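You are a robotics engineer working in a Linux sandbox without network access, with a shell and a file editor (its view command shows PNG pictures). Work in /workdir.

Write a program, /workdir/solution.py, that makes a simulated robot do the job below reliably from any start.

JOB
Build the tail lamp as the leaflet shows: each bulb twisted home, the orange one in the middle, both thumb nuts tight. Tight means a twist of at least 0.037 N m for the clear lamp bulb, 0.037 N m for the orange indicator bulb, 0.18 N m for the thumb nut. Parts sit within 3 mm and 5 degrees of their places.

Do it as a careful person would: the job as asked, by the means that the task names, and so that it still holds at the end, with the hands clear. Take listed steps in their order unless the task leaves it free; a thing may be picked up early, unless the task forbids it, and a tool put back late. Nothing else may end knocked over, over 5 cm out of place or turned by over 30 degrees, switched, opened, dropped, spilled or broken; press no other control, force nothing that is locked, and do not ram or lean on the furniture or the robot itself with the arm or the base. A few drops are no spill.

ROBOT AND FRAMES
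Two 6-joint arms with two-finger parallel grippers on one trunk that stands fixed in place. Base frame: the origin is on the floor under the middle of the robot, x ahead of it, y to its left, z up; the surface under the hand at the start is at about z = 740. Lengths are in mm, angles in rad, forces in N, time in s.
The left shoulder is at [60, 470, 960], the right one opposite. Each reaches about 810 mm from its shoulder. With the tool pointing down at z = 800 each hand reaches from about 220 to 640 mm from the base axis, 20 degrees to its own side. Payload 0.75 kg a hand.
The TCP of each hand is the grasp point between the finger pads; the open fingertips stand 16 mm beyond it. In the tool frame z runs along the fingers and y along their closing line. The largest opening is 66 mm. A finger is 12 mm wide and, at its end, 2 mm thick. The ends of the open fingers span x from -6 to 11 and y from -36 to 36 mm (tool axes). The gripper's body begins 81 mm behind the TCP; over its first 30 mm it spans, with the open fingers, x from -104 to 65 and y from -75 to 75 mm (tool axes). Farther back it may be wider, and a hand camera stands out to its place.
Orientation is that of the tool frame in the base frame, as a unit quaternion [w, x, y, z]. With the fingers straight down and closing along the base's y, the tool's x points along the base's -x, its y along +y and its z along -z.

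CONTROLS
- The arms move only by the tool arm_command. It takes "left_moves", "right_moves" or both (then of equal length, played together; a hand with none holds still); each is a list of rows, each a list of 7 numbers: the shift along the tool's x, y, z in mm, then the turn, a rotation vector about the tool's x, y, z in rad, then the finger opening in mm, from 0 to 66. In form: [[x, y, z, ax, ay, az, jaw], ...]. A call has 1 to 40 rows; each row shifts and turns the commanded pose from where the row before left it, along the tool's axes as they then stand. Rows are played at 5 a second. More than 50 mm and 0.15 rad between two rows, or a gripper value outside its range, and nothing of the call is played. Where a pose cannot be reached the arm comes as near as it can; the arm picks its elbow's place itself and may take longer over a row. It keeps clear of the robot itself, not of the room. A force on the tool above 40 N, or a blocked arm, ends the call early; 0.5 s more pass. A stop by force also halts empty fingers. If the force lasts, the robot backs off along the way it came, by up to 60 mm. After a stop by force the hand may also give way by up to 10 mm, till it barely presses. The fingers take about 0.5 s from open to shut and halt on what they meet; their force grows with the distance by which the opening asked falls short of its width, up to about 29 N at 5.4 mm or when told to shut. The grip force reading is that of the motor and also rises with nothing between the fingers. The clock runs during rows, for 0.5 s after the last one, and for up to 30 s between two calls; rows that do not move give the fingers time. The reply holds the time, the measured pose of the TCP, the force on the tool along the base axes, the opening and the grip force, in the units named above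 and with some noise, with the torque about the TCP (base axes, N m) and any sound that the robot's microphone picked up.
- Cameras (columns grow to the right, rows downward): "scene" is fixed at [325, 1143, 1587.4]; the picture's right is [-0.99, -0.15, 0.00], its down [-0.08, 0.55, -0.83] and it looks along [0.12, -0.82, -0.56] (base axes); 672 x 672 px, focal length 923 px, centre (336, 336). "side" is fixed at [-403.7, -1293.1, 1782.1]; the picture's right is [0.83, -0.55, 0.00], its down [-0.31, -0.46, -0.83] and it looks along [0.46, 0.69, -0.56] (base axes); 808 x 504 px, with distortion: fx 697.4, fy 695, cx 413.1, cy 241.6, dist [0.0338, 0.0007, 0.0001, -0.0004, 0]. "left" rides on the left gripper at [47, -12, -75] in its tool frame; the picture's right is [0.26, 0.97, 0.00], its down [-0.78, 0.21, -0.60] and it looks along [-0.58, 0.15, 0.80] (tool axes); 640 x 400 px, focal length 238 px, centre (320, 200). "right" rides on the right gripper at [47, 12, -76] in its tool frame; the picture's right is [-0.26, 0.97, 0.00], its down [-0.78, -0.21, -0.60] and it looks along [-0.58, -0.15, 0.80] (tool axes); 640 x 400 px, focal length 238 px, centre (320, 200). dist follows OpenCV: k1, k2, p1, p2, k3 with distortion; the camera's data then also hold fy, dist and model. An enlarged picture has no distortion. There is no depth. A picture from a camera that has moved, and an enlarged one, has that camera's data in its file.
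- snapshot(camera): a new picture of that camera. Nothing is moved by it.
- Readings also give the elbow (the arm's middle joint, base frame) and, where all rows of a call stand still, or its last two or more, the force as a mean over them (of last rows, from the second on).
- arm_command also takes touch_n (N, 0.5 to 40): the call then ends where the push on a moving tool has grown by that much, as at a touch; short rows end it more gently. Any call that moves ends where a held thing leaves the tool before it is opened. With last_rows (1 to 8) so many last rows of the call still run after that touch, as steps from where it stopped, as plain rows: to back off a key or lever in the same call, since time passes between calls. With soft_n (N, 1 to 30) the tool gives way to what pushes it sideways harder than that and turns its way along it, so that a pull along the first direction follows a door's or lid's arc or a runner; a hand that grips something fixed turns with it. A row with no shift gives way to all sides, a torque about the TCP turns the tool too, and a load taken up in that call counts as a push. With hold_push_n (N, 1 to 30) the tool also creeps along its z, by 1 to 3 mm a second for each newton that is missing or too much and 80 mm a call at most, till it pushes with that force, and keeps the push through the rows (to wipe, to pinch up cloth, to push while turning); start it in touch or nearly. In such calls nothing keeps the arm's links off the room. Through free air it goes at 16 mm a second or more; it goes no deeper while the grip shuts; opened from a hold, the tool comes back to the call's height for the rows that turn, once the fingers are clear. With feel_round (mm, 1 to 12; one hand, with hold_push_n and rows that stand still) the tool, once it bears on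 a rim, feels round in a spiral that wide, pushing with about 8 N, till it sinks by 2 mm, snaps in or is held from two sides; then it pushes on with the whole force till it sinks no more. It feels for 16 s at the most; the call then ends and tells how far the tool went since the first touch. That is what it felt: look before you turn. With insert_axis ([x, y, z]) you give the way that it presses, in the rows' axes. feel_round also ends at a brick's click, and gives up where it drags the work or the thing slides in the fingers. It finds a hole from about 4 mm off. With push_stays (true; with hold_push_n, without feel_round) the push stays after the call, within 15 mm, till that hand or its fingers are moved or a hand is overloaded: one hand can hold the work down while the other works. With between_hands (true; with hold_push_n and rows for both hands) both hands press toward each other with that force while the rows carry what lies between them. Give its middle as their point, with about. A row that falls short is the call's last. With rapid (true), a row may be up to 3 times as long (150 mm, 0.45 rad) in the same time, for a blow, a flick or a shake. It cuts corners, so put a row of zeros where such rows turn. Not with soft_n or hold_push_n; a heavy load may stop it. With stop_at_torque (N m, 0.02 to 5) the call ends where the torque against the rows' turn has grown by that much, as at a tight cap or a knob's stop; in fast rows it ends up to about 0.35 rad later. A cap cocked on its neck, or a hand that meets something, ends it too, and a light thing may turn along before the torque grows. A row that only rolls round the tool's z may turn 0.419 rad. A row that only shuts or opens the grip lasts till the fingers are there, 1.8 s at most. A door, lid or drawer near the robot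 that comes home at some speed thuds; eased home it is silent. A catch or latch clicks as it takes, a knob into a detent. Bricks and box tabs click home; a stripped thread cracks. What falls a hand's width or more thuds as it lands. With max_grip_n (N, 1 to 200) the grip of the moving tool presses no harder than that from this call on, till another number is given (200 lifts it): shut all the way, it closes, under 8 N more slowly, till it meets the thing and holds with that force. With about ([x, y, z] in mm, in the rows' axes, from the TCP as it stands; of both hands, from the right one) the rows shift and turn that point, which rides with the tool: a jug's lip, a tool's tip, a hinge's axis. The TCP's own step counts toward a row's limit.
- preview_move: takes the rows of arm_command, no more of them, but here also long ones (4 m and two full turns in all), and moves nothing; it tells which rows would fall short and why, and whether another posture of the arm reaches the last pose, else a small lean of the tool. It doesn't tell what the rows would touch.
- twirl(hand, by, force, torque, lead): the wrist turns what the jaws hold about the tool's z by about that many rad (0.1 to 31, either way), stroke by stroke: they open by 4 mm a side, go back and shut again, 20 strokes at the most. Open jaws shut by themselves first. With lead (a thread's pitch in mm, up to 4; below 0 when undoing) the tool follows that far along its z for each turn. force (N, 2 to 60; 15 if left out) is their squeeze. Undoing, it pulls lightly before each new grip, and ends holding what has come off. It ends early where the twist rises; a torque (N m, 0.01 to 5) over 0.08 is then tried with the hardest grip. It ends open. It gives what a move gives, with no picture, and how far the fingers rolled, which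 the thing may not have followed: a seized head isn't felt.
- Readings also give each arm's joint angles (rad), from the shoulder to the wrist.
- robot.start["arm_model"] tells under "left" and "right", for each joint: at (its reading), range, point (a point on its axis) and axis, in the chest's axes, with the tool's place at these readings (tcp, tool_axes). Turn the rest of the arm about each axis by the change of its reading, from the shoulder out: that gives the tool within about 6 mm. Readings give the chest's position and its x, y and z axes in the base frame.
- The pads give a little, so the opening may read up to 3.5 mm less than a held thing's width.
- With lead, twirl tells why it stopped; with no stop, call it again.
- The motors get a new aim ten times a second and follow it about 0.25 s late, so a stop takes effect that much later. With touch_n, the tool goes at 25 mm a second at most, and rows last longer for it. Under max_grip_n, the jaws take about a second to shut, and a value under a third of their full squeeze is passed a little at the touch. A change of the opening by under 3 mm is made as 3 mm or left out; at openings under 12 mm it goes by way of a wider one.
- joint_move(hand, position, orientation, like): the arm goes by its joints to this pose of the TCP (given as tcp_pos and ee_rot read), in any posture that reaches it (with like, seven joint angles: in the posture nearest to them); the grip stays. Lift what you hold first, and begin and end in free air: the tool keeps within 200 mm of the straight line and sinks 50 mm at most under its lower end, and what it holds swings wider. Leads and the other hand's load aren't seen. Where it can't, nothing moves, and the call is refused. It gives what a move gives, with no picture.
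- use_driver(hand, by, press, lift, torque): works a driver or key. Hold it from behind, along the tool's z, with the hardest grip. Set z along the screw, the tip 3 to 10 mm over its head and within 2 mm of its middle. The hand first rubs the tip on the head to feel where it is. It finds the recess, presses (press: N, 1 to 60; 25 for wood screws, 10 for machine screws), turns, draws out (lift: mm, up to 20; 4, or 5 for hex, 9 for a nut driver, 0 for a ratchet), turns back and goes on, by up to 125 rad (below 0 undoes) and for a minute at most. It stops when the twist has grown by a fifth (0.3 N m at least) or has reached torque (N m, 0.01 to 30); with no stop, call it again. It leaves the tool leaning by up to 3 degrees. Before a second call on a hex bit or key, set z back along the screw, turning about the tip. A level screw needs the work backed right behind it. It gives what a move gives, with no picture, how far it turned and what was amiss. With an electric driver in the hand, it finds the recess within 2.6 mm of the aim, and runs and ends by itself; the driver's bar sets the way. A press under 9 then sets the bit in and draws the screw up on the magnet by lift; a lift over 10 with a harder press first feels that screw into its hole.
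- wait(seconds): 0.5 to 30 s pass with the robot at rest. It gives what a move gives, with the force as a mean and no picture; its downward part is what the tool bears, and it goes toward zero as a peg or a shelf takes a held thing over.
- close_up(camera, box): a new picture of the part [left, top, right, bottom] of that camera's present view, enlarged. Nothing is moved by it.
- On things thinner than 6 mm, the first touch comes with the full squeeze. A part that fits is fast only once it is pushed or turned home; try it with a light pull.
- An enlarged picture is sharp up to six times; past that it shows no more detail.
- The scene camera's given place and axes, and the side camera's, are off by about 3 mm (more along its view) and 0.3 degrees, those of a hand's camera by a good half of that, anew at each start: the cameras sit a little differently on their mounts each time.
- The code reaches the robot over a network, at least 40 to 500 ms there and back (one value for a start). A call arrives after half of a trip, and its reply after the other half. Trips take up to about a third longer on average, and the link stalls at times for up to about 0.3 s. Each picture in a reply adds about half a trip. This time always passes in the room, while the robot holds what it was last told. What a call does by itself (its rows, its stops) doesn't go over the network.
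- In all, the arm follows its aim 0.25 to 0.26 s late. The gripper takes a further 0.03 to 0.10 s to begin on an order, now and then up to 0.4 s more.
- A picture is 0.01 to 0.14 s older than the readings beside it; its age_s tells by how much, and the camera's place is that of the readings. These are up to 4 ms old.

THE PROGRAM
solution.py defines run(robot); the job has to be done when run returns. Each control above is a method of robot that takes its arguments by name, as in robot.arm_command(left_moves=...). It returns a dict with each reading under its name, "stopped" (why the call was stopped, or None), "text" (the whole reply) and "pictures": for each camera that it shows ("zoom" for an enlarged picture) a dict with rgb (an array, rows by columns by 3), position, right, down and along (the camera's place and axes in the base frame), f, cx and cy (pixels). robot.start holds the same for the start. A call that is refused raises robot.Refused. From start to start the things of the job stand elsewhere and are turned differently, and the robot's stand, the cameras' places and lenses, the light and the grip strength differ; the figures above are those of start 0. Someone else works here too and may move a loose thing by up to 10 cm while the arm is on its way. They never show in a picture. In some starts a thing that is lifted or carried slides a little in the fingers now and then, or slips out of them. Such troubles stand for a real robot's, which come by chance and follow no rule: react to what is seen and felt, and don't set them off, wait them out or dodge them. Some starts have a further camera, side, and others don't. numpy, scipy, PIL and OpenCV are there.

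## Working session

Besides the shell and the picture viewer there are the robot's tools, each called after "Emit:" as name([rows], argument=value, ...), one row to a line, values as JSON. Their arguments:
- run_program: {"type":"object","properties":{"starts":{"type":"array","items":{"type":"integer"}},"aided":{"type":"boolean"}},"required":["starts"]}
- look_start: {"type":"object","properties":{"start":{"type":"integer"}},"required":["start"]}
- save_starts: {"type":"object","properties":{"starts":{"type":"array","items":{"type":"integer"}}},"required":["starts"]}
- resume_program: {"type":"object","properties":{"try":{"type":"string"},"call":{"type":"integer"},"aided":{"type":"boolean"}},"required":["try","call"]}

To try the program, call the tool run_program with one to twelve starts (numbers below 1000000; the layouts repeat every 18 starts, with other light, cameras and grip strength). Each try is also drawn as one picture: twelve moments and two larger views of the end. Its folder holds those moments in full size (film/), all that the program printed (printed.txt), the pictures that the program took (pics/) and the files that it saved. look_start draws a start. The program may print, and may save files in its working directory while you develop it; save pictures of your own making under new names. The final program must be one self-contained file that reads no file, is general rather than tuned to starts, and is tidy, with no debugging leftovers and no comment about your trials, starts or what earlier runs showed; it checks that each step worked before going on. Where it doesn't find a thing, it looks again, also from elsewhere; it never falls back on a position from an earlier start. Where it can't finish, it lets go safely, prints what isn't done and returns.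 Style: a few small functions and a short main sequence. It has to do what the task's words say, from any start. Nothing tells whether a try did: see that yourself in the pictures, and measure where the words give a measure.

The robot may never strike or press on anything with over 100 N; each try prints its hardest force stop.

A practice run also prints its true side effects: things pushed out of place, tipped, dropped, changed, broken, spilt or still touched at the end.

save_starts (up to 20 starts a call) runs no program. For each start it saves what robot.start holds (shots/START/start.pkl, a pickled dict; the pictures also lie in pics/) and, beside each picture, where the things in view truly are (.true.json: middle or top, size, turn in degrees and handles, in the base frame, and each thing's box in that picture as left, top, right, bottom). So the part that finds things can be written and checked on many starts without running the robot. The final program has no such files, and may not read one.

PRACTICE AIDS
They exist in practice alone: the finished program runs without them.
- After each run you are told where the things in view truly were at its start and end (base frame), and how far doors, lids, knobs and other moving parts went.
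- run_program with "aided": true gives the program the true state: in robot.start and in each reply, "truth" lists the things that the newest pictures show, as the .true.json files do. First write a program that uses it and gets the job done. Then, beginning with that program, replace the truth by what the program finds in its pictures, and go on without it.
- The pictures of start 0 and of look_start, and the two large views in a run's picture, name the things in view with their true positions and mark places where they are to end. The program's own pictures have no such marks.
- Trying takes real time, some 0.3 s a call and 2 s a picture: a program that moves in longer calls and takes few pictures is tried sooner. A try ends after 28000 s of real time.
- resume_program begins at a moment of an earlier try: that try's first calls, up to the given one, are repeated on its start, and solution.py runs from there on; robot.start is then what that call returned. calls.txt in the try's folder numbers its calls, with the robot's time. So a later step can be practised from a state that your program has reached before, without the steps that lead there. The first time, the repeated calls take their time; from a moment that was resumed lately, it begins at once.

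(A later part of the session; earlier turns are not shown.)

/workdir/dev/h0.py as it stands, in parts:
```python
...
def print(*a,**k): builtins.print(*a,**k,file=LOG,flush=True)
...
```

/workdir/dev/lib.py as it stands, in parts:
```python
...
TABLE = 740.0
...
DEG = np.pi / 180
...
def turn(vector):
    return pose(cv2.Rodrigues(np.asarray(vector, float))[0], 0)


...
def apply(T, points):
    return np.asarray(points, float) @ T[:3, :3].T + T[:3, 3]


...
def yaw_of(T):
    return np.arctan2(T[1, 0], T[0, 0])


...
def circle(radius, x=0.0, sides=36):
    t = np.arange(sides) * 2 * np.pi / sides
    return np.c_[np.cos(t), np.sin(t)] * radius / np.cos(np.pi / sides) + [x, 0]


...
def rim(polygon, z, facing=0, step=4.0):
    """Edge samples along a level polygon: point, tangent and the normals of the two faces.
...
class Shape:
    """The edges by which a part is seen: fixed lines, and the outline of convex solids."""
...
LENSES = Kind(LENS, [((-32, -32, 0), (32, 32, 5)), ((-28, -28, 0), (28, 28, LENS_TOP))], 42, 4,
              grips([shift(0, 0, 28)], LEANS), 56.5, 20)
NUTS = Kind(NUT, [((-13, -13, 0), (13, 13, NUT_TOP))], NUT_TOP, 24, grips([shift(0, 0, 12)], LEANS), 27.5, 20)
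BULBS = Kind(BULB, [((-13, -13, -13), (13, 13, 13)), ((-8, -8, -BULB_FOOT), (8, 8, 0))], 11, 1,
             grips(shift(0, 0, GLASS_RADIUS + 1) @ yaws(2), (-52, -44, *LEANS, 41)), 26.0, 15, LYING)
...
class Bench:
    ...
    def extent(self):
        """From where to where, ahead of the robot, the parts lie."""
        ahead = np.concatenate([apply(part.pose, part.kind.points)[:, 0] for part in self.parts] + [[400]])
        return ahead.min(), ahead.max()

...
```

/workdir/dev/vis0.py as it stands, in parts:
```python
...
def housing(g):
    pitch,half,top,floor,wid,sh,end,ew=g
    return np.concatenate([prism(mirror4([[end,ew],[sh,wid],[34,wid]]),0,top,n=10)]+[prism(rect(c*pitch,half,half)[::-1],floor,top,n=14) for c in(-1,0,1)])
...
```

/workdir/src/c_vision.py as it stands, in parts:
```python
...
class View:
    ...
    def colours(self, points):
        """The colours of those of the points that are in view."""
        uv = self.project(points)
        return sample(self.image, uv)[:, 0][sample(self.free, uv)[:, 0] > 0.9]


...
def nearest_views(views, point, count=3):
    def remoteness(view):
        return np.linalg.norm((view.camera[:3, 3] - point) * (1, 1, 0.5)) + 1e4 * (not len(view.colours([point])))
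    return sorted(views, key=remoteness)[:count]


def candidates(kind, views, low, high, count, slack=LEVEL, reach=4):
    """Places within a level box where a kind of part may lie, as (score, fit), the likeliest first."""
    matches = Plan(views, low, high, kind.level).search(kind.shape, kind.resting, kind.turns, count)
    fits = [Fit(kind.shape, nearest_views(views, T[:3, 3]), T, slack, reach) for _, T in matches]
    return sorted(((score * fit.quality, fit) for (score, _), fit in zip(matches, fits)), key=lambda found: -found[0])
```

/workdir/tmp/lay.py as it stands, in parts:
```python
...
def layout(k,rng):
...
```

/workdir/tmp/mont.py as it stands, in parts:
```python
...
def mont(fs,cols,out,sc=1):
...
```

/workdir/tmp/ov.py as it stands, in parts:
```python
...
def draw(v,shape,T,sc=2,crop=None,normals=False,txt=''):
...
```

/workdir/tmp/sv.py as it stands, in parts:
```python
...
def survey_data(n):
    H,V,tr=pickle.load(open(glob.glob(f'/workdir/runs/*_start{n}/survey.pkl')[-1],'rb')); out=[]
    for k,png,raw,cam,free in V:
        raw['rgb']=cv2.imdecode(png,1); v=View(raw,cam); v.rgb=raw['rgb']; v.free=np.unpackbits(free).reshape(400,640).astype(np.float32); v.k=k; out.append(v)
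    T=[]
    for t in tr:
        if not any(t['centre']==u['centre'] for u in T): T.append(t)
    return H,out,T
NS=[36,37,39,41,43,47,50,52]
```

```bash
cd /workdir && cat src/e_plan.py src/f_cal.py src/g_find.py
```

```text
# ---------------------------------------------------------------- the bench and the ways across it

CELL = 2.0
MAP_LOW, MAP_CELLS = np.array([-200.0, -900.0]), np.array([600, 900])
LEAFLET = 570.0
STAND = np.array([[x, y, 835.0] for x in (-190, 175) for y in (-610, 610)])


class Heights:
    """The height of the table and of what stands on it, each thing widened by a margin."""

    def __init__(self, parts, margin):
        self.map = np.full(MAP_CELLS, TABLE, np.float32)
        solids = [apply(part.pose, box) for part in parts for box in part.kind.boxes] + [STAND]
        for solid in sorted(solids, key=lambda points: points[:, 2].max()):
            cells = np.round((solid[:, :2] - MAP_LOW) / CELL).astype(np.int32)
            cv2.fillConvexPoly(self.map, cv2.convexHull(cells[:, ::-1].copy()), solid[:, 2].max())
        size = 2 * round(margin / CELL) + 1
        self.map = cv2.dilate(self.map, cv2.getStructuringElement(cv2.MORPH_ELLIPSE, (size, size)))

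    def headroom(self, poses, points):
        """How far the points, placed at each pose, could sink before one of them touches."""
        placed = spread(poses, points)
        cells = np.clip((placed[..., :2] - MAP_LOW) / CELL + 0.5, 0, MAP_CELLS - 1).astype(int)
        return (placed[..., 2] - self.map[cells[..., 0], cells[..., 1]]).min(-1)


class Bench:
    """The robot's arms and what is known about the parts."""

    def __init__(self, robot):
        self.robot, self.arms = robot, [Arm(robot, "left"), Arm(robot, "right")]
        self.parts, self.housing, self.busy = [], None, set(self.arms)

    def extent(self):
        """From where to where, ahead of the robot, the parts lie."""
        ahead = np.concatenate([apply(part.pose, part.kind.points)[:, 0] for part in self.parts] + [[400]])
        return ahead.min(), ahead.max()

    def heights(self, margin, without=None):
        loads = [arm.load for arm in self.arms]
        return Heights([part for part in self.parts if part is not without and part not in loads], margin)

    def nearest_arm(self, point):
        return min(self.arms, key=lambda arm: np.linalg.norm(point - arm.shoulder))

    def other(self, arm):
        return self.arms[1 - self.arms.index(arm)]


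def route(arm, goal):
    """Poses from the hand to a goal: turning as the joints would, along a straight line where that can be done."""
    start, end = (nominal_joints(arm.shoulder, T) for T in (arm.reading, arm.as_read(goal)))
    count = int(np.max(np.abs(end - start) * [2.4, 2, 1.5, 1.2, 1.2, 1]) / 0.12) + 2
    curved = np.array([chain(arm.shoulder, q, arm.errors)[0] for q in np.linspace(start, end, count)])
    straight = curved.copy()
    straight[:, :3, 3] = np.linspace(curved[0, :3, 3], curved[-1, :3, 3], count)
    return straight if np.isfinite(arm.strain(straight[1:-1])).all() else curved


def travel(bench, arm, goal, headroom=20.0):
    """Takes the hand over whatever is in its way to a goal, or to as low above it as leaves that headroom."""
    path = route(arm, goal)
    need = np.maximum(headroom - bench.heights(20).headroom(path, arm.bulk()), 0)
    need = np.minimum(np.maximum.accumulate(need), np.maximum.accumulate(need[::-1])[::-1])
    apart = np.abs(np.subtract.outer(*[np.arange(len(need))] * 2))
    end = shift(0, 0, need[-1]) @ path[-1]
    path[:, 2, 3] += np.max(need - 8 * np.maximum(apart - 1, 0), axis=1)
    bench.busy.add(arm)
    follow({arm: [*path, end]}, 30 if arm.load else 45)


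def park(bench, arm):
    if arm in bench.busy:
        travel(bench, arm, flat(330, arm.outward * 600, arm.outward * 0.4, 260) @ DOWN, 40)
        bench.busy.remove(arm)


def take_turn(bench, arm):
    """Gets the other arm out of this one's way."""
    park(bench, bench.other(arm))
    return arm


class Effort:
    """Rates tool poses for an arm: near joint limits, things or the back of the bench is bad, touching is ruled out."""

    def __init__(self, bench, without=None):
        self.close, self.near = bench.heights(2, without), bench.heights(8, without)
        self.back = max(bench.extent()[1], LEAFLET)

    def __call__(self, arm, poses, jaw):
        cost = np.maximum(arm.strain(poses), arm.strain(shift(0, 0, 60) @ poses)) + 4 * (1 + poses[..., 2, 2])
        within = np.isfinite(cost)
        poses, bulk = poses[within], arm.bulk(jaw, loaded=False)
        back = np.max(spread(poses, GRIPPER_BODY[::5]) @ [1, 0, -0.5], axis=-1, initial=0) + 0.5 * TABLE
        cost[within] += (np.where((self.close.headroom(poses, bulk) < -2) | (back > self.back), np.inf, 0)
                         + 3 * (self.near.headroom(poses, bulk) < -2) + np.maximum(back + 40 - self.back, 0) / 20)
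        return cost


def viewpoints(arm, target, distance, slants):
    """Tool poses from which the hand camera has the target in the clear part of its picture, and their slants."""
    ray = arm.eye[:3, :3] @ unit(np.array([0, -0.52, 1]))
    behind = DOWN @ shift(0, 0, -distance) @ swing(ray, Z) @ shift(*-arm.eye[:3, 3])
    tilts = [(slant, side @ turn(Y * slant * DEG)) for slant in slants for side in yaws(12 if slant else 1)]
    poses = np.concatenate([shift(*target) @ tilt @ yaws(12) @ behind for _, tilt in tilts])
    return poses, np.repeat([slant for slant, _ in tilts], 12)


def look_at(bench, arm, target, distance, zoom=1.0):
    """Takes the hand camera as nearly over a point as it goes, and gives its view."""
    poses, slants = viewpoints(arm, target, distance, (0, 15, 30, 45, 60))
    moved = np.abs(arm.joints(poses) - arm.joints(arm.tcp))[:, 3:].sum(1)
    cost = Effort(bench)(arm, poses, OPEN) + slants / 8 + moved / 2
    if not np.isfinite(cost.min()):
        raise Trouble(f"no hand camera can be taken near {np.round(target)}")
    travel(bench, take_turn(bench, arm), poses[cost.argmin()])
    if arm.jaw != OPEN:
        set_jaws([arm], OPEN)
    return arm.look(target, zoom)


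def opening(kind):
    return min(kind.width + 14, OPEN)


def pick_costs(bench, effort, kind, T):
    """The effort of each arm, hold and side for taking or putting a part at one pose or many."""
    poses = T[..., None, None, :, :] @ kind.sides @ kind.holds[:, None]
    return np.stack([effort(arm, poses, opening(kind)) for arm in bench.arms], -3)


def seat_costs(bench, effort, kind, seats):
    """The effort of each arm and hold for putting a part at each of its seats."""
    return np.stack([effort(arm, seats @ kind.holds[:, None], kind.width + 5) for arm in bench.arms])


def free_spots(bench, part):
    """Poses on the table, among the other parts, where a part can be put down for a new grip."""
    places = np.array([other.pose[:3, 3] for other in bench.parts])
    grid = itertools.product(np.arange(bench.front + 20, places[:, 0].max(), 35), np.arange(-280, 281, 35))
    count = max(12 // part.kind.folds, 1)
    spots = np.array([flat(x, y, 2 * np.pi * k / count / part.kind.folds) for x, y in grid for k in range(count)])
    spots = spots @ part.kind.resting
    on_table = spread(spots, part.kind.points)[..., 0].min(-1) > bench.front - 20
    spots = spots[on_table & (bench.heights(22, part).headroom(spots, part.kind.points) > -4)]
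    return spots[np.random.default_rng(0).permutation(len(spots))[:250]]


def plan(bench, part, seats):
    """Chooses the arm and the tool pose to take a part with.

    Where no single grip gets it to one of its seats, it also gives a spot to put it down on the way.
    """
    effort, kind, spot = Effort(bench, part), part.kind, None
    here, seated = pick_costs(bench, effort, kind, part.pose), seat_costs(bench, effort, kind, seats).min(-1)
    total = here + seated[..., None]
    if total.min() > 9 and len(spots := free_spots(bench, part)):
        there = pick_costs(bench, effort, kind, spots).min(-1)
        way = np.array([gap(part.pose, T) + gap(T, seats[0]) for T in spots]) - gap(part.pose, seats[0])
        onward = np.minimum((there + seated).min((1, 2)), 30 + np.array([gap(T, seats[0]) for T in spots]) / 20)
        relay = (here.min(-1) + there).min((1, 2)) + onward + way / 100 + 4
        if relay.min() < total.min():
            spot, total = spots[relay.argmin()], here + there[relay.argmin()][..., None]
    if not np.isfinite(total.min()):
        raise Trouble(f"no hand can get at the {part.name}")
    arm, hold, side = np.unravel_index(total.argmin(), total.shape)
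    return bench.arms[arm], kind.sides[side], kind.holds[hold], spot


# ---------------------------------------------------------------- calibration

def adjust(arm, sightings, housing, slack):
    """Sets the arm's errors so that its sightings of the housing agree.

    Gives the housing's pose, which may move by slack, and how badly each sighting fits.
    """
    prior = np.diag(np.r_[DOUBT, slack, slack, slack / 200] ** -2.0)
    state = np.r_[arm.errors, 0, 0, 0]
    for tolerance in (1e4, 300, 30, 10, 10):
        arm.errors, placed = state[:-3], housing @ twist([*state[-3:-1], 0, 0, 0, state[-1]])
        A, b, misfits = prior.copy(), -prior @ state, []
        for joints, seen, information in sightings:
            tcp, links = chain(arm.shoulder, joints, arm.errors)
            found = tcp @ arm.eye @ seen
            by_mount = [untwist(inverse(seen) @ twist(e) @ seen) * 1e4 for e in np.eye(6) * 1e-4]
            J = np.c_[link_twists(links, found), np.transpose(by_mount), -np.eye(6)[:, [0, 1, 5]]]
            miss = untwist(inverse(found) @ placed)
            W = np.linalg.inv(np.linalg.inv(information + 1e-6 * np.eye(6)) + np.diag([.15] * 3 + [.001] * 3) ** 2)
            misfits.append(miss @ W @ miss)
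            W = W / (1 + misfits[-1] / tolerance)
            A, b = A + J.T @ W @ J, b + J.T @ W @ miss
        state = state + np.linalg.solve(A, b)
    return placed, np.array(misfits)


def varied_viewpoints(arm, target, count):
    """Views of a point, well above the parts, with joint angles as unlike each other as can be."""
    poses = np.concatenate([viewpoints(arm, target, far, (0, 15, 30, 42, 52))[0] for far in (190, 230, 280, 330)])
    joints, bulk = arm.joints(poses), spread(poses, arm.bulk())
    fit = ((arm.strain(poses) < 3) & (np.abs(joints[:, 3]) < 1.3) & (poses[:, 2, 2] < -0.7)
           & (bulk[..., 2].min(1) > TABLE + 90) & (Heights([], 30).headroom(poses, arm.bulk()) > 30)
           & (np.max(bulk[..., 0] - (bulk[..., 2] - TABLE) / 2, axis=1) < max(target[0], 520)))
    poses, joints = poses[fit], joints[fit] * [2, 1, 1, 1, 1.5, 0.5]
    chosen = [0]
    while len(chosen) < count:
        chosen.append(np.linalg.norm(joints[:, None] - joints[chosen], axis=2).min(1).argmax())
    return poses[chosen]


def calibrate(bench, arm, slack):
    """Finds how the arm differs from its readings, by looking at the housing from many sides."""
    placed, sightings, views, misfits = bench.housing.pose, [], [], np.empty(0)
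    stations = varied_viewpoints(arm, apply(placed, Z * DECK), 22)
    for T in sorted(stations[:12], key=lambda T: arm.joints(T)[5]) + list(stations[12:]):
        travel(bench, take_turn(bench, arm), T, 70)
        view = arm.look()
        near = Plan([view], placed[:2, 3] - 240, placed[:2, 3] + 240, HOUSINGS.level)
        matches = near.search(HOUSING, np.eye(4), yaw_of(placed) + np.arange(-10, 11, 2) * DEG, 3)
        fit = best_fit(HOUSING, [view], [placed] + [T for _, T in matches], LOOSE, 8)
        joints = nominal_joints(arm.shoulder, arm.reading)
        if fit.quality > 0.8 and fit.support > 60:
            views.append(view)
            sightings.append((joints, inverse(view.camera) @ fit.pose, fit.information))
            placed, misfits = adjust(arm, sightings, bench.housing.pose, slack)
        if np.sum(misfits < 25) >= 12:
            break
    if np.sum(misfits < 25) < 8:
        raise Trouble(f"the {arm.side} hand's views of the housing do not agree")
    for view, (joints, *_) in zip(views, sightings):
        view.camera = chain(arm.shoulder, joints, arm.errors)[0] @ arm.eye
    bench.housing.pose = placed
    return views


# ---------------------------------------------------------------- finding things

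def overviews(bench):
    """Views of the middle of the bench: from the fixed cameras, then from the hands."""
    for camera in ("scene", "side"):
        if whole := bench.robot.start["pictures"].get(camera):
            picture = enlarged(bench.robot, camera, View(whole, stated_camera(whole)), (400, 0, TABLE), 1.3)
            yield View(picture, stated_camera(picture))
    for arm, x, y in itertools.product(bench.arms, (330, 480), (0, 200)):
        yield look_at(bench, arm, (x, y * arm.outward, TABLE), 300)


def find_housing(bench):
    for view in overviews(bench):
        _, fit = candidates(HOUSINGS, [view], (120, -450), (720, 450), 5, LOOSE, 8)[0]
        if fit.quality > 0.8 and fit.support > 150:
            bench.housing = Part("housing", HOUSINGS, flat(*fit.pose[:2, 3], yaw_of(fit.pose)))
            bench.parts = [bench.housing]
            return
    raise Trouble("the housing is nowhere to be seen")


def sweep(bench, arm, xs, ys, distance):
    """Views of an arm's half of the bench."""
    places = [(x, y * arm.outward, TABLE) for k, y in enumerate(ys) for x in xs[::(-1) ** k]]
    return [look_at(bench, arm, place, distance) for place in places]
```

```bash
cd /workdir && for f in h0 x4 x7 x9 x10 x12 x13 x14; do echo "#### $f"; cat dev/$f.py; done
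```

```text
#### h0
import pickle, time, builtins, sys, base64
LOG=open('log.txt','a')
def print(*a,**k): builtins.print(*a,**k,file=LOG,flush=True)
np.set_printoptions(precision=1,suppress=True,linewidth=200)
NPIC=[0]
def save(name,view,items=(),sc=1):
    im=cv2.resize(np.clip(view.image,0,255).astype(np.uint8)[:,:,::-1],None,fx=sc,fy=sc).copy()
    for shape,T in items:
        P,_=shape.outline(apply(inverse(T),view.camera[:3,3]))
        for u in view.project(apply(T,P)):
            if np.abs(u).max()<5000: cv2.circle(im,tuple(int((x+.5)*sc) for x in u),1,(0,255,0),-1)
    NPIC[0]+=1
    if items: pickle.dump((view.raw,view.camera,view.free.astype(bool),[T for _,T in items]),open(f'v{NPIC[0]:03d}_{name}.pk','wb'))
    cv2.putText(im,f'{NPIC[0]} {name}',(5,im.shape[0]-8),0,.8,(0,255,255),2); cv2.imwrite(f'v{NPIC[0]:03d}_{name}.jpg',im)
def truth(r,name): return [t for t in r['truth'] if name in t['name']]
def tshow(robot,*names):
    r=robot.snapshot(camera='scene'); print('   truth',[(t['name'][:11],t['centre'],t['yaw'],t['tilt']) for n in names for t in truth(r,n)])
def tpose(t): return flat(*t['centre'][:2],t['yaw']*DEG)
def st(a,tag): print(tag,a.reply['time_s'],a.tcp[:3,3],'F',a.reply[a.side+'_force'],'M',a.reply[a.side+'_moment'],'w',a.width,a.reply[a.side+'_grip_force'],'|',' '.join(l for l in a.reply['text'].split('\n') if not l.startswith(('left','right','chest','time','stops so'))))
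def spy(robot,name,at,cam='scene',z=5):
    p=robot.start['pictures'][cam]; q=enlarged(robot,cam,View(p,stated_camera(p)),at,z); save(name,View(q,stated_camera(q)))
def dv(A,B): return untwist(inverse(A)@B)*[1,1,1,57.3,57.3,57.3]
KINDS=dict(housing=HOUSINGS,block=BLOCKS,bezel=BEZELS,lens=LENSES,nut=NUTS,bulb=BULBS)
def dump(bench,name):
    d=dict(arms=[dict(errors=a.errors,aim=a.aim,mount=a.mount,jaw=a.jaw,lag=a.lag,trail=a.trail,shoulder=a.shoulder) for a in bench.arms],parts=[(p.name,p.pose) for p in bench.parts],front=bench.front,pics={k:{**p,'rgb':p['rgb'].shape} for k,p in bench.robot.start['pictures'].items()},model=bench.robot.start['arm_model'])
    r=bench.robot.wait(seconds=.5); print('DUMP',name,r['time_s']); pickle.dump(d,open(name+'.pkl','wb'))
def restore(robot):
    d=pickle.loads(base64.b64decode(STATE)); robot.start['arm_model']=d['model']; robot.start['pictures']={k:{**p,'rgb':np.zeros(p['rgb'],np.uint8)} for k,p in d['pics'].items()}
    bench=Bench(robot)
    for a,x in zip(bench.arms,d['arms']): a.__dict__.update(x)
    bench.parts=[Part(n,KINDS[n.split()[-1]],T) for n,T in d['parts']]; bench.front=d['front']; bench.housing=named(bench,'housing')[0]
    return bench
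def named(bench,n): return [p for p in bench.parts if p.name.endswith(n)]
def aided_setup(robot):
    bench=Bench(robot)
    for a in bench.arms: park(bench,a)
    r=robot.snapshot(camera='scene')
    for t in r['truth']+robot.start['truth']:
        k=KINDS.get(t['name'].split()[-1])
        if k and not any(gap(p.pose,tpose(t))<3 for p in bench.parts): bench.parts.append(Part(t['name'],k,tpose(t)@k.resting))
    bench.housing=named(bench,'housing')[0]; bench.housing.pose=bench.housing.pose@shift(8.5,0,0); bench.front=min(p.pose[0,3] for p in bench.parts)
    for a in bench.arms: calibrate(bench,a,.01)
    return bench
_vi=View.__init__
def _vinit(self,picture,camera): _vi(self,picture,camera); self.raw={k:picture[k] for k in('rgb','f','cx','cy')}
View.__init__=_vinit
#### x4
LEVEL=[3,3,.3,.003,.003,.1]
def slack_of(kind): return [.3,3,3,.2,.01,.01] if kind is BULBS else LEVEL
def inspect(bench,part):
    k=part.kind; c=part.pose[:3,3]*[1,1,0]+Z*(TABLE+k.level); big=k in(BEZELS,HOUSINGS)
    v=look_at(bench,bench.nearest_arm(c),c,220 if big else 160,1 if big else 1.6); r=200 if big else 80
    s,T=Plan([v],c[:2]-r,c[:2]+r,k.level).search(k.shape,k.resting,np.arange(0,360/k.folds,2 if big else 6)*DEG,1)[0]
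    f=Fit(k.shape,[v],T,slack_of(k)); print('inspect',part.name,round(s,2),f.quality,f.pose[:3,3]-part.pose[:3,3]); part.pose=f.pose; save('insp',v,[(k.shape,f.pose)])
def pick(bench,part,arm,side,hold):
    k=part.kind; part.pose=part.pose@side; take_turn(bench,arm); arm.jaw=opening(k)
    travel(bench,arm,part.pose@hold,12); v=arm.look(part.pose[:3,3],1 if k in(BEZELS,LENSES) else 2)
    f=Fit(k.shape,[v],part.pose,slack_of(k)); print(' hover',f.quality,dv(part.pose,f.pose)); save('hover',v,[(k.shape,f.pose)]); part.pose=f.pose
    T=part.pose@hold; settle({arm:shift(0,0,arm.tcp[2,3]-T[2,3])@T},2,9)
    drive({arm:[shift(0,0,T[2,3]+5-arm.tcp[2,3])@arm.aim]},10)
    ok=settle({arm:T},1.2,1.2); print(' at',ok,arm.miss(T)); before=arm.tcp
    set_jaws([arm],0,max_grip_n=k.squeeze); st(arm,' grip')
    d=untwist(inverse(hold@inverse(before)@part.pose)); arm.in_hand=inverse(before)@part.pose; arm.in_hand[1,3]=inverse(hold)[1,3]; arm.load=part
    drive({arm:[shift(0,0,35)@arm.aim]},12); st(arm,' lift')
def inhand(arm,zoom):
    k=arm.load.kind; v=arm.look((arm.tcp@arm.in_hand)[:3,3],zoom); G=arm.tcp@arm.in_hand
    f=Fit(k.shape,[v],G,[2,2,2,.1,.1,.05] if k is BEZELS else [2,.3,2,.03,.15,.02]); print(' inhand',f.quality,dv(G,f.pose)); save('inhand',v,[(k.shape,f.pose)]); arm.in_hand=inverse(arm.tcp)@f.pose
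def best_seat(bench,arm,seats):
    c=Effort(bench)(arm,seats@inverse(arm.in_hand),arm.width+5); return seats[c.argmin()]
def release(arm,T,extra=12):
    p=arm.load; arm.load=None; arm.in_hand=np.eye(4); p.pose=T; set_jaws([arm],min(66,p.kind.width+extra)); drive({arm:[shift(0,0,40)@arm.aim]},10)
def fetch(bench,part,seats):
    for _ in range(3):
        inspect(bench,part); t=time.process_time(); arm,side,hold,spot=plan(bench,part,bench.housing.pose@seats)
        print(' plan',arm.side,round(time.process_time()-t,1),arm.joints(part.pose@side@hold)*57,'lean',np.degrees(np.arccos(-(part.pose@hold)[2,2])).round(),None if spot is None else spot[:3,3])
        pick(bench,part,arm,side,hold); inhand(arm,1 if part.kind in(BEZELS,LENSES) else 2)
        if spot is None: return arm
        S=best_seat(bench,arm,spot@part.kind.sides); T=S@inverse(arm.in_hand); travel(bench,arm,T); follow({arm:[shift(0,0,8)@T]},10); print(' put',lower({arm:T})); release(arm,S)
def refit(bench,arm):
    v=arm.look(); 
    if arm.load and arm.load.kind is not BEZELS: v.hide(apply(arm.tcp@arm.in_hand,arm.load.kind.points))
    for p in bench.parts:
        if p.kind is LENSES and p is not arm.load and gap(p.pose,bench.housing.pose)<80:
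            for b in p.kind.boxes: v.hide(apply(p.pose,b),1)
    H=bench.housing.pose; f=Fit(HOUSING,[v],H,[3,3,.3,.003,.003,.03],(8,5,3,2,1.2,.8)); print(' housing',f.quality,f.support,dv(H,f.pose)); save('H',v,[(HOUSING,f.pose)]); bench.housing.pose=f.pose
def look_housing(bench):
    c=bench.housing.pose[:3,3]; a=[a for a in bench.arms if a in bench.busy][0]; look_at(bench,a,c,220); refit(bench,a)
def bring(bench,part,seats,gapz):
    arm=fetch(bench,part,seats); S=inverse(bench.housing.pose)@best_seat(bench,arm,bench.housing.pose@seats)
    travel(bench,arm,bench.housing.pose@S@inverse(arm.in_hand),14); refit(bench,arm); inhand(arm,1 if part.kind in(BEZELS,LENSES) else 2)
    T=bench.housing.pose@S@inverse(arm.in_hand); print(' place',arm.joints(T)*57); settle({arm:shift(0,0,arm.tcp[2,3]-T[2,3])@T},2,9)
    drive({arm:[shift(0,0,T[2,3]+gapz+4-arm.tcp[2,3])@arm.aim]},10); ok=settle({arm:shift(0,0,gapz)@T},.6,1.5,25); print(' over',ok,arm.miss(T))
    return arm,T,bench.housing.pose@S
def do_bulb(bench,part,x):
    robot=bench.robot
    arm,T,S=bring(bench,part,shift(x,0,42)@yaws(24),15); spy(robot,'over',S[:3,3])
    print(' lower',lower({arm:T}),arm.miss(T)); st(arm,' down'); tshow(robot,' bulb','housing'); release(arm,S); tshow(robot,' bulb'); spy(robot,'in',S[:3,3]); look_housing(bench)
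    part.pose=bench.housing.pose@shift(x,0,42)
#### x7
def rel(robot,name):
    r=robot.snapshot(camera='scene'); h=truth(r,'housing'); 
    print('   rel',[(t['name'][:7],t['centre'],t['yaw'],t['tilt']) for t in truth(r,name)+h])
def hold_down(bench,arm,z=DECK,x=116):
    H=bench.housing.pose; e=np.sign(H[1,0])*arm.outward
    P=H@shift(e*x,0,z); poses=np.array([P@S@turn(Y*l*DEG)@DOWN@shift(0,0,-16) for S in yaws(2) for l in(-35,-25,-15,15,25,35)])
    away=-(poses[:,:3,2]@H[:3,0])*e
    c=arm.strain(poses)+np.where(away>0,0,np.inf)-away*3; print(c)
    T=poses[c.argmin()]@shift(0,0,0); T=shift(*(H[:3,1]*15))@T
    arm.jaw=0; travel(bench,arm,T,12); follow({arm:[shift(0,0,10)@T]},10); print('hold',lower({arm:T})); st(arm,'hold0')
    ax=[float(v) for v in arm.tcp[:3,:3].T@-Z]
    drive({arm:[]},rest=8,hold_push_n=8,push_stays=True,insert_axis=ax); st(arm,'hold1')
def over_bulb(bench,arm,x):
    H=bench.housing.pose; poses=H@shift(x,0,42)@yaws(24)@DOWN@shift(0,0,-10)
    T=poses[np.abs(arm.joints(poses)[:,5]).argmin()]; arm.jaw=40; print(arm.joints(T)*57)
    travel(bench,arm,T,12); settle({arm:shift(0,0,arm.tcp[2,3]-T[2,3])@T},2,9); drive({arm:[shift(0,0,T[2,3]+5-arm.tcp[2,3])@arm.aim]},10); print(settle({arm:T},.8,1.2)); return T
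#### x9
def do_lens(bench,part,x,tilt=8):
    robot=bench.robot
    arm=fetch(bench,part,shift(x,0,15)@yaws(2)); S=inverse(bench.housing.pose)@best_seat(bench,arm,bench.housing.pose@shift(x,0,15)@yaws(2))
    travel(bench,arm,bench.housing.pose@S@inverse(arm.in_hand),10); refit(bench,arm); inhand(arm,1)
    P=bench.housing.pose@S; c=np.array([31.6,31.6,0]); tip=about(c,turn(unit(np.cross(Z,c))*tilt*DEG)); G=inverse(arm.in_hand)
    A=P@shift(-2.5,-2.5,1.3)@tip@G; B=P@shift(1.8,1.8,1.3)@tip@G
    follow({arm:[shift(0,0,arm.tcp[2,3]-A[2,3])@A]}); settle({arm:shift(0,0,arm.tcp[2,3]-A[2,3])@A},1.5,9)
    drive({arm:[shift(0,0,A[2,3]+12-arm.tcp[2,3])@arm.aim]},10); print(settle({arm:shift(0,0,8)@A},1,2.5),settle({arm:A},1,1),arm.miss(A)); st(arm,'A'); tshow(robot,part.name,'housing')
    print(settle({arm:B},.8,1),arm.miss(B)); st(arm,'B'); tshow(robot,part.name,'housing'); spy(robot,'B',P[:3,3])
    release(arm,P); tshow(robot,part.name,'housing'); spy(robot,'in',P[:3,3]); look_housing(bench); part.pose=bench.housing.pose@S
def run(robot):
    bench=restore(robot)
    for n,x in(('red lens',-PITCH),('orange lens',0),('clear lens',PITCH)): do_lens(bench,named(bench,n)[0],x)
    dump(bench,'lenses')
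#### x10
def do_bezel(bench,part):
    robot=bench.robot
    arm,T,S=bring(bench,part,shift(0,0,55.5)@yaws(2),7); spy(robot,'over',S[:3,3],z=3.5); tshow(robot,'bezel','housing')
    print(' lower',lower({arm:T}),arm.miss(T)*[1,1,1,57,57,57]); st(arm,' down'); tshow(robot,'bezel','housing'); release(arm,S,5); tshow(robot,'bezel','housing'); spy(robot,'in',S[:3,3],z=3.5); look_housing(bench)
    part.pose=bench.housing.pose@shift(0,0,20)
def run(robot):
    bench=restore(robot)
    do_bezel(bench,named(bench,'bezel')[0])
    dump(bench,'bezel')
#### x12
def run(robot):
    bench=restore(robot); H=bench.housing.pose
    for arm in bench.arms[::-1]:
        for T in varied_viewpoints(arm,apply(H,Z*40),8):
            arm.jaw=66; travel(bench,take_turn(bench,arm),T,50); save('lamp',arm.look(),[(LAMP,H)])
        for d in (120,160):
            c=apply(H,[arm.outward*135,0,46]); save('stud',look_at(bench,arm,c,d,3),[(STUD,H@shift(arm.outward*135,0,0))])
#### x13
def run(robot):
    bench=restore(robot); L,arm=bench.arms; arm.aim=arm.reading; arm.trail=arm.lag=np.zeros(6); arm.jaw=40; c=[341.3,-104.7]
    def at(q6,z):
        T=flat(c[0],c[1],0,z+12)@DOWN@shift(-2,0,-8); return T@about([2,0,0],turn(Z*(q6-arm.joints(T)[5])))
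    def go(q,z=31,**o): return drive({arm:[arm.as_read(at(x,z)) for x in np.linspace(arm.joints(arm.tcp)[5],q,4)]},**o)
    go(0); hold_down(bench,L,60,60)
    for F,a,tq in [(4,.3,0),(4,.3,0),(4,.3,0),(8,.3,0),(12,.3,0),(16,.3,0),(20,.3,0),(25,.3,0),(200,.3,0),(200,.3,0),(200,.3,.08),(200,.3,.15),(200,.3,.25),(8,-.3,0),(12,-.3,0),(16,-.3,0),(20,-.3,0),(200,-.3,0),(200,.3,0),(200,.3,0)]:
        settle({arm:at(0,31)},.8,1.2); set_jaws([arm],0,max_grip_n=F); w=arm.width
        go(a,rest=4,**({'stop_at_torque':tq} if tq else {})); nutrel(robot,arm,f'{F} {a} {tq} q6 {arm.joints(arm.tcp)[5]:.2f} trail {arm.trail[5]*1000:.0f} w {w} g {arm.reply["right_grip_force"]}')
        set_jaws([arm],40); go(0)
#### x14
def run(robot):
    bench=Bench(robot)
    for a in bench.arms: park(bench,a)
    find_housing(bench); H=bench.housing.pose; V=[]
    for a,sl in zip(bench.arms,(10,.01)):
        c=calibrate(bench,a,sl); print(a.side,len(c),a.reply['time_s'],a.errors[JOINT_LINKS]/DEG,dv(H,bench.housing.pose)); V+=[(0,v) for v in c]+[(1,v) for v in sweep(bench,a,(270,410,550),(110,290,470),260)]
    pickle.dump((bench.housing.pose,[(k,cv2.imencode('.png',v.raw['rgb'])[1],{**v.raw,'rgb':0},v.camera,np.packbits(v.free>0)) for k,v in V],robot.snapshot(camera='scene')['truth']+robot.start['truth']),open('survey.pkl','wb'))
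```

```bash
cd /workdir && for f in sv.py r8.py ov.py lay.py last.sh mont.py; do echo "#### $f"; cat tmp/$f; done; ls runs | tail -20; cat dev/x11.py
```

```text
#### sv.py
from ov import *
import time
def survey_data(n):
    H,V,tr=pickle.load(open(glob.glob(f'/workdir/runs/*_start{n}/survey.pkl')[-1],'rb')); out=[]
    for k,png,raw,cam,free in V:
        raw['rgb']=cv2.imdecode(png,1); v=View(raw,cam); v.rgb=raw['rgb']; v.free=np.unpackbits(free).reshape(400,640).astype(np.float32); v.k=k; out.append(v)
    T=[]
    for t in tr:
        if not any(t['centre']==u['centre'] for u in T): T.append(t)
    return H,out,T
NS=[36,37,39,41,43,47,50,52]
#### r8.py
from sv import *
for n in NS:
    H,V,tr=survey_data(n); print('--',n)
    for name,k,c in(('bezel',BEZELS,3),('block',BLOCKS,3),('lens',LENSES,6),('nut',NUTS,8),('bulb',BULBS,14)):
        t0=time.time(); C=candidates(k,V,(140,-660),(780,660),c); T=[t for t in tr if t['name'].endswith(name)]; s=''
        for sc,f in C[:len(T)+2]:
            t=min(tr,key=lambda t:np.linalg.norm(t['centre'][:2]-f.pose[:2,3])); d=np.linalg.norm(t['centre'][:2]-f.pose[:2,3])
            s+=f" [{sc:.2f} q{f.quality:.2f} {'OK' if t in T and d<25 else '-'+t['name'].split()[-1] if d<40 else '--'}]"
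        print(name,s,round(time.time()-t0,1))
#### ov.py
import sys,pickle,glob; sys.path[:0]=['/workdir/dev','/workdir/tmp']
from lib import *; from mont import mont
np.set_printoptions(precision=1,suppress=True,linewidth=200)
def load(f):
    raw,cam,free,Ts=pickle.load(open(f,'rb')); v=View(raw,cam); v.free=free.astype(np.float32); v.rgb=raw['rgb']; return v,Ts[0]
def draw(v,shape,T,sc=2,crop=None,normals=False,txt=''):
    im=cv2.resize(v.rgb[:,:,::-1],None,fx=sc,fy=sc).copy(); P,N=shape.outline(apply(inverse(T),v.camera[:3,3])); U=(v.project(apply(T,P))+.5)*sc-.5; W=(v.project(apply(T,P+2*N))+.5)*sc-.5
    for u,w in zip(U,W):
        if np.abs(u).max()<5000:
            cv2.circle(im,tuple(int(round(x)) for x in u),1,(0,255,0),-1)
            if normals: cv2.line(im,tuple(int(round(x)) for x in u),tuple(int(round(x)) for x in w),(255,0,0))
    if crop:
        c=(U.min(0)+U.max(0))/2; im=cv2.getRectSubPix(im,(crop,crop),tuple(map(float,np.round(c)+.5)))
    cv2.putText(im,txt,(3,14),0,.5,(0,255,255),1); return im
def dv(A,B): return untwist(inverse(A)@B)*[1,1,1,57.3,57.3,57.3]
#### lay.py
import sys,pickle,json,glob,time; sys.path[:0]=['/workdir/dev','/workdir/tmp']
from lib import *
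np.set_printoptions(precision=0,suppress=True,linewidth=200)
KINDS=dict(housing=HOUSINGS,block=BLOCKS,bezel=BEZELS,lens=LENSES,nut=NUTS,bulb=BULBS)
class R: pass
def layout(k,rng):
    r=R(); r.start=pickle.load(open(f'/workdir/shots/{k}/start.pkl','rb')); b=Bench(r)
    for f in glob.glob(f'/workdir/shots/{k}/pics/*.true.json'):
        d=json.load(open(f)); d=d if isinstance(d,list) else d.get('things',d)
        for t in d:
            kk=KINDS.get(t['name'].split()[-1]); T=flat(*t['centre'][:2],t['yaw']*DEG if kk is not BULBS else rng.uniform(0,7))
            if kk and not any(gap(p.pose,T)<15 for p in b.parts): b.parts.append(Part(t['name'],kk,T@shift(8.5*(kk is HOUSINGS)+11*(kk is BULBS),0,0)@kk.resting))
    b.housing=[p for p in b.parts if p.kind is HOUSINGS][0]; b.front=min(p.pose[0,3] for p in b.parts)
    return b
if __name__=='__main__':
  rng=np.random.default_rng(0)
  for k in range(18):
    b=layout(k,rng); H=b.housing.pose; s=f'{k:2d} '; t0=time.time(); sg=np.sign(H[1,0])
    for p in sorted(b.parts,key=lambda p:p.name.split()[-1]):
        same=sorted([q for q in b.parts if q.name==p.name],key=lambda q:q.pose[1,3]); e=(2*same.index(p)-1)*sg
        if p.kind is BULBS: seats=shift(0 if 'orange' in p.name else e*PITCH,0,42)@yaws(24)
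        elif p.kind is LENSES: seats=shift(dict(r=-1,o=0,c=1)[p.name[0]]*PITCH,0,15)@yaws(2)
        elif p.kind is NUTS: seats=shift(e*STUD_X,0,44)@yaws(24)
        elif p.kind is BEZELS: seats=shift(0,0,56)@yaws(2)
        else: continue
        s+=p.name.split()[-1][:2]+':'; P0=p.pose
        try:
            for i in range(4):
                arm,side,hold,spot=plan(b,p,H@seats); s+=arm.side[0].upper()+f'{np.degrees(np.arccos(-(p.pose@hold)[2,2]-1e-9)):.0f}'
                if spot is None: break
                p.pose=spot
        except Trouble: s+='FAIL'
        s+=' '; p.pose=P0
    print(s,round(time.time()-t0,1))
#### last.sh
#!/bin/bash
# last.sh [n-th last] : prints the folder
ls -dt /workdir/runs/*/ | sed -n ${1:-1}p
#### mont.py
import cv2,numpy as np,sys
def mont(fs,cols,out,sc=1):
    ims=[cv2.imread(f) if isinstance(f,str) else f for f in fs]
    ims=[cv2.resize(i,None,fx=sc,fy=sc,interpolation=cv2.INTER_AREA) for i in ims]
    ims=[cv2.cvtColor(i,cv2.COLOR_GRAY2BGR) if i.ndim==2 else i for i in ims]
    h=max(i.shape[0] for i in ims);w=max(i.shape[1] for i in ims)
    rows=(len(ims)+cols-1)//cols
    M=np.zeros((rows*h,cols*w,3),np.uint8)
    for k,i in enumerate(ims): M[k//cols*h:k//cols*h+i.shape[0],k%cols*w:k%cols*w+i.shape[1]]=i
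    cv2.imwrite(out,M)
if __name__=='__main__':
    mont(sys.argv[4:],int(sys.argv[2]),sys.argv[1],float(sys.argv[3]))
026_start13
027_start13
028_start13
029_start13
030_start13
031_start13
032_start13
033_start13
034_start13
035_start13
036_start13
037_start13
038_start36
038_start37
038_start39
038_start41
038_start43
038_start47
038_start50
038_start52
def nutrel(robot,arm,tag):
    r=robot.snapshot(camera=arm.side); t=min(truth(r,'nut'),key=lambda t:np.linalg.norm(t['centre']-arm.tcp[:3,3]),default=None); h=truth(r,'housing')
    print(tag,'M',arm.reply[arm.side+'_moment'][2],'Fz',arm.reply[arm.side+'_force'][2],'w',arm.width,arm.tcp[:3,3],t and (t['centre'],t['yaw'],t['tilt']),h and (h[0]['centre'],h[0]['yaw']),' '.join(l for l in arm.reply['text'].split('\n') if not l.startswith(('left','right','chest','time','stops so'))))
```

View /workdir/start0/pics/000_scene.png

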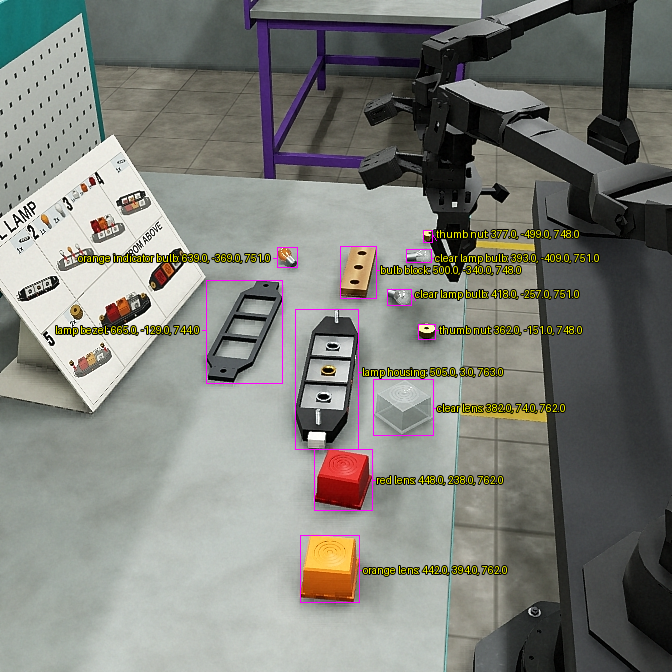

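```bash
cd /workdir/tmp && cat > p1.py <<'E'
from sv import *
ims=[]
for n in NS:
    H,V,tr=survey_data(n); h=[t for t in tr if 'housing' in t['name']]
    print(n,len(tr),[(t['centre'],t['yaw']) for t in h],round(np.degrees(yaw_of(H)),1),sorted({t['name'] for t in tr if sum(u['name']==t['name'] for u in tr)>(2 if t['name'] in('thumb nut','clear lamp bulb') else 1)}))
    if np.cos(yaw_of(H)-h[0]['yaw']*DEG)<0: H=H@turn(Z*np.pi)
    c=apply(H,[-160,0,10]); P=Shape([rim(np.array([[-168,-12],[-151,-12],[-151,12],[-168,12.]]),16)])
    for v in nearest_views(V,c,2): ims.append(draw(v,P,H,4,220,txt=str(n)))
mont(ims,6,'a.png')
E
python3 p1.py; python3 - <<'E'
import sys; sys.path[:0]=['/workdir/tmp']
from lay import *
rng=np.random.default_rng(0)
for k in range(18):
    b=layout(k,rng); H=b.housing.pose; print(k,H[:2,3],round(np.degrees(yaw_of(H))),len(b.parts),np.array(b.extent()),end=' | ')
E
```

```text
36 11 [([505.0, 3.0, 763.0], -87.0)] 92.9 []
37 11 [([490.0, 88.0, 763.0], -81.0)] 98.7 []
39 11 [([244.0, 135.0, 763.0], -85.0)] 94.8 []
41 12 [([353.0, 125.0, 763.0], -92.0)] 87.5 []
43 12 [([317.0, -62.0, 763.0], 76.0)] 75.2 []
47 11 [([458.0, -41.0, 763.0], -93.0)] 87.2 []
50 11 [([429.0, 125.0, 763.0], -90.0)] 89.8 []
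52 12 [([301.0, -32.0, 763.0], 116.0)] 116.2 []
0 [505.  -5.] -87 11 [337. 707.] | 1 [491.  80.] -81 11 [274. 697.] | 2 [400. 100.] -90 11 [241. 594.] | 3 [245. 127.] -85 11 [197. 546.] | 4 [418.  20.] 93 11 [246. 595.] | 5 [353. 117.] -92 11 [179. 583.] | 6 [450.  50.] -90 11 [274. 625.] | 7 [319. -54.] 76 11 [200. 611.] | 8 [404.  29.] -87 11 [230. 592.] | 9 [406.  98.] -95 11 [238. 619.] | 10 [407.   4.] -96 11 [236. 589.] | 11 [458. -49.] -93 11 [286. 684.] | 12 [411.  58.] 116 11 [299. 627.] | 13 [366.  27.] 80 11 [197. 530.] | 14 [429. 116.] -90 11 [288. 681.] | 15 [362.  30.] 72 11 [238. 602.] | 16 [297. -24.] 116 11 [206. 555.] | 17 [346. 160.] 76 11 [193. 574.] | 
```

View /workdir/tmp/a.png

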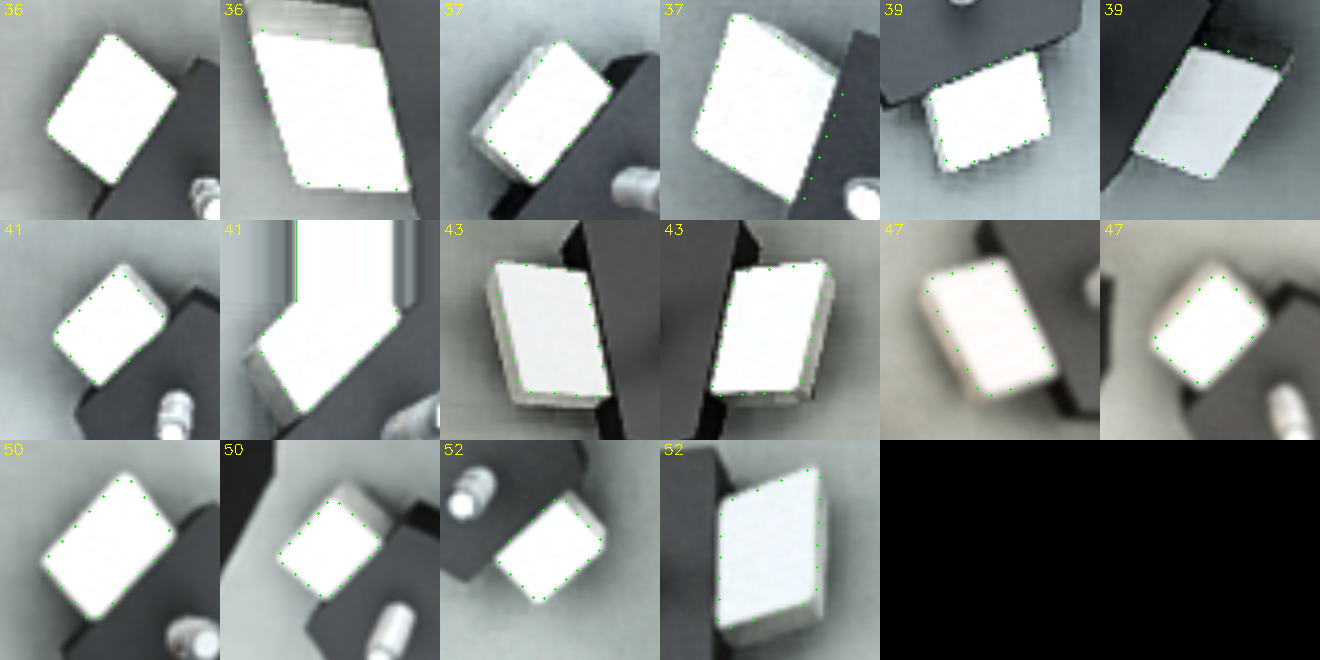

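```bash
cd /workdir/tmp && python3 - <<'E'
from sv import *
for n in (41,43,52):
    H,V,tr=survey_data(n); print(n,[(t['name'],t['centre'],t.get('size')) for t in tr if not t['name'].split()[-1] in('nut','bulb','lens','bezel','housing','block')])
E
```

```text
41 [('leaflet', [714.0, 129.0, 873.0], [420.0, 193.0, 265.0])]
43 [('leaflet', [752.0, -32.0, 873.0], [420.0, 193.0, 265.0])]
52 [('leaflet', [733.0, 20.0, 873.0], [420.0, 193.0, 265.0])]
```

```bash
cd /workdir && cat > tmp/p2.py <<'E'
from sv import *
def whiteness(views,H,x):
    on,off=(apply(H,[[x,y,16] for y in ys]) for ys in((-6,0,6),(-24,24)))
    return np.median(np.concatenate([v.colours(on) for v in views]).min(1))
for n in NS:
    H,V,tr=survey_data(n); h=[t for t in tr if 'housing' in t['name']]
    if np.cos(yaw_of(H)-h[0]['yaw']*DEG)<0: H=H@turn(Z*np.pi)
    print(n,whiteness(V,H,-160).round(),whiteness(V,H,160).round(),end=' ')
    for t in sorted(tr,key=lambda t:t['name']):
        k=t['name'].split()[-1]
        if k in('lens','bulb','nut'):
            K=dict(lens=LENSES,bulb=BULBS,nut=NUTS)[k]; c=np.array(t['centre'][:2]); T=candidates(K,nearest_views(V,np.r_[c,750],6),c-60,c+60,2)[0][1].pose
            P=np.c_[T[:2,3]+circle(8,sides=8),np.full(8,TABLE+K.level)]; col=np.median(np.concatenate([v.colours(P) for v in nearest_views(V,P[0])]),0); r,g,b=col
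            print(t['name'][:3]+k[0],f'{(r-b)/r:.2f}/{(g-b)/(r-b+1e-3):.2f}',end=' ')
    print()
E
cd tmp && python3 p2.py
```

```text
36 254.0 146.0 cleb -0.10/0.20 cleb -0.11/0.19 clel -0.04/0.19 orab 0.56/0.48 oral 0.65/0.74 redl 0.71/0.01 thun 0.33/1.11 thun 0.64/0.86 
37 253.0 158.0 cleb -0.03/0.04 cleb -0.06/0.31 clel -0.10/0.33 orab 0.72/0.49 oral 0.64/0.72 redl 0.70/-0.01 thun 0.45/0.98 thun 0.49/0.88 
39 232.0 119.0 cleb -0.04/0.01 cleb -0.03/-0.01 clel -0.10/0.27 orab 0.76/0.54 oral 0.65/0.66 redl 0.69/-0.01 thun 0.61/0.81 thun 0.44/0.96 
41 254.0 168.0 cleb -0.06/0.29 cleb -0.06/0.33 clel -0.07/0.26 orab 0.72/0.46 oral 0.69/0.74 redl 0.71/0.00 thun 0.48/0.91 thun 0.67/0.75 
43 229.0 141.0 cleb 0.01/3.13 cleb -0.01/-3.43 clel 0.01/2.98 orab 0.79/0.53 oral 0.73/0.62 redl 0.74/0.03 thun 0.66/0.80 thun 0.39/1.00 
47 246.0 136.0 cleb 0.02/1.62 cleb -0.00/-4.80 clel 0.02/1.20 orab 0.72/0.51 oral 0.68/0.67 redl 0.67/0.04 thun 0.49/1.00 thun 0.35/1.00 
50 244.0 103.0 cleb -0.05/0.25 cleb -0.04/-0.09 clel -0.03/0.08 orab 0.73/0.55 oral 0.63/0.75 redl 0.66/0.01 thun 0.53/0.87 thun 0.60/0.82 
52 242.0 152.0 cleb -0.06/0.03 cleb -0.06/0.03 clel -0.02/-0.61 orab 0.71/0.53 oral 0.73/0.64 redl 0.71/0.02 thun 0.60/0.85 thun 0.56/0.86 
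```

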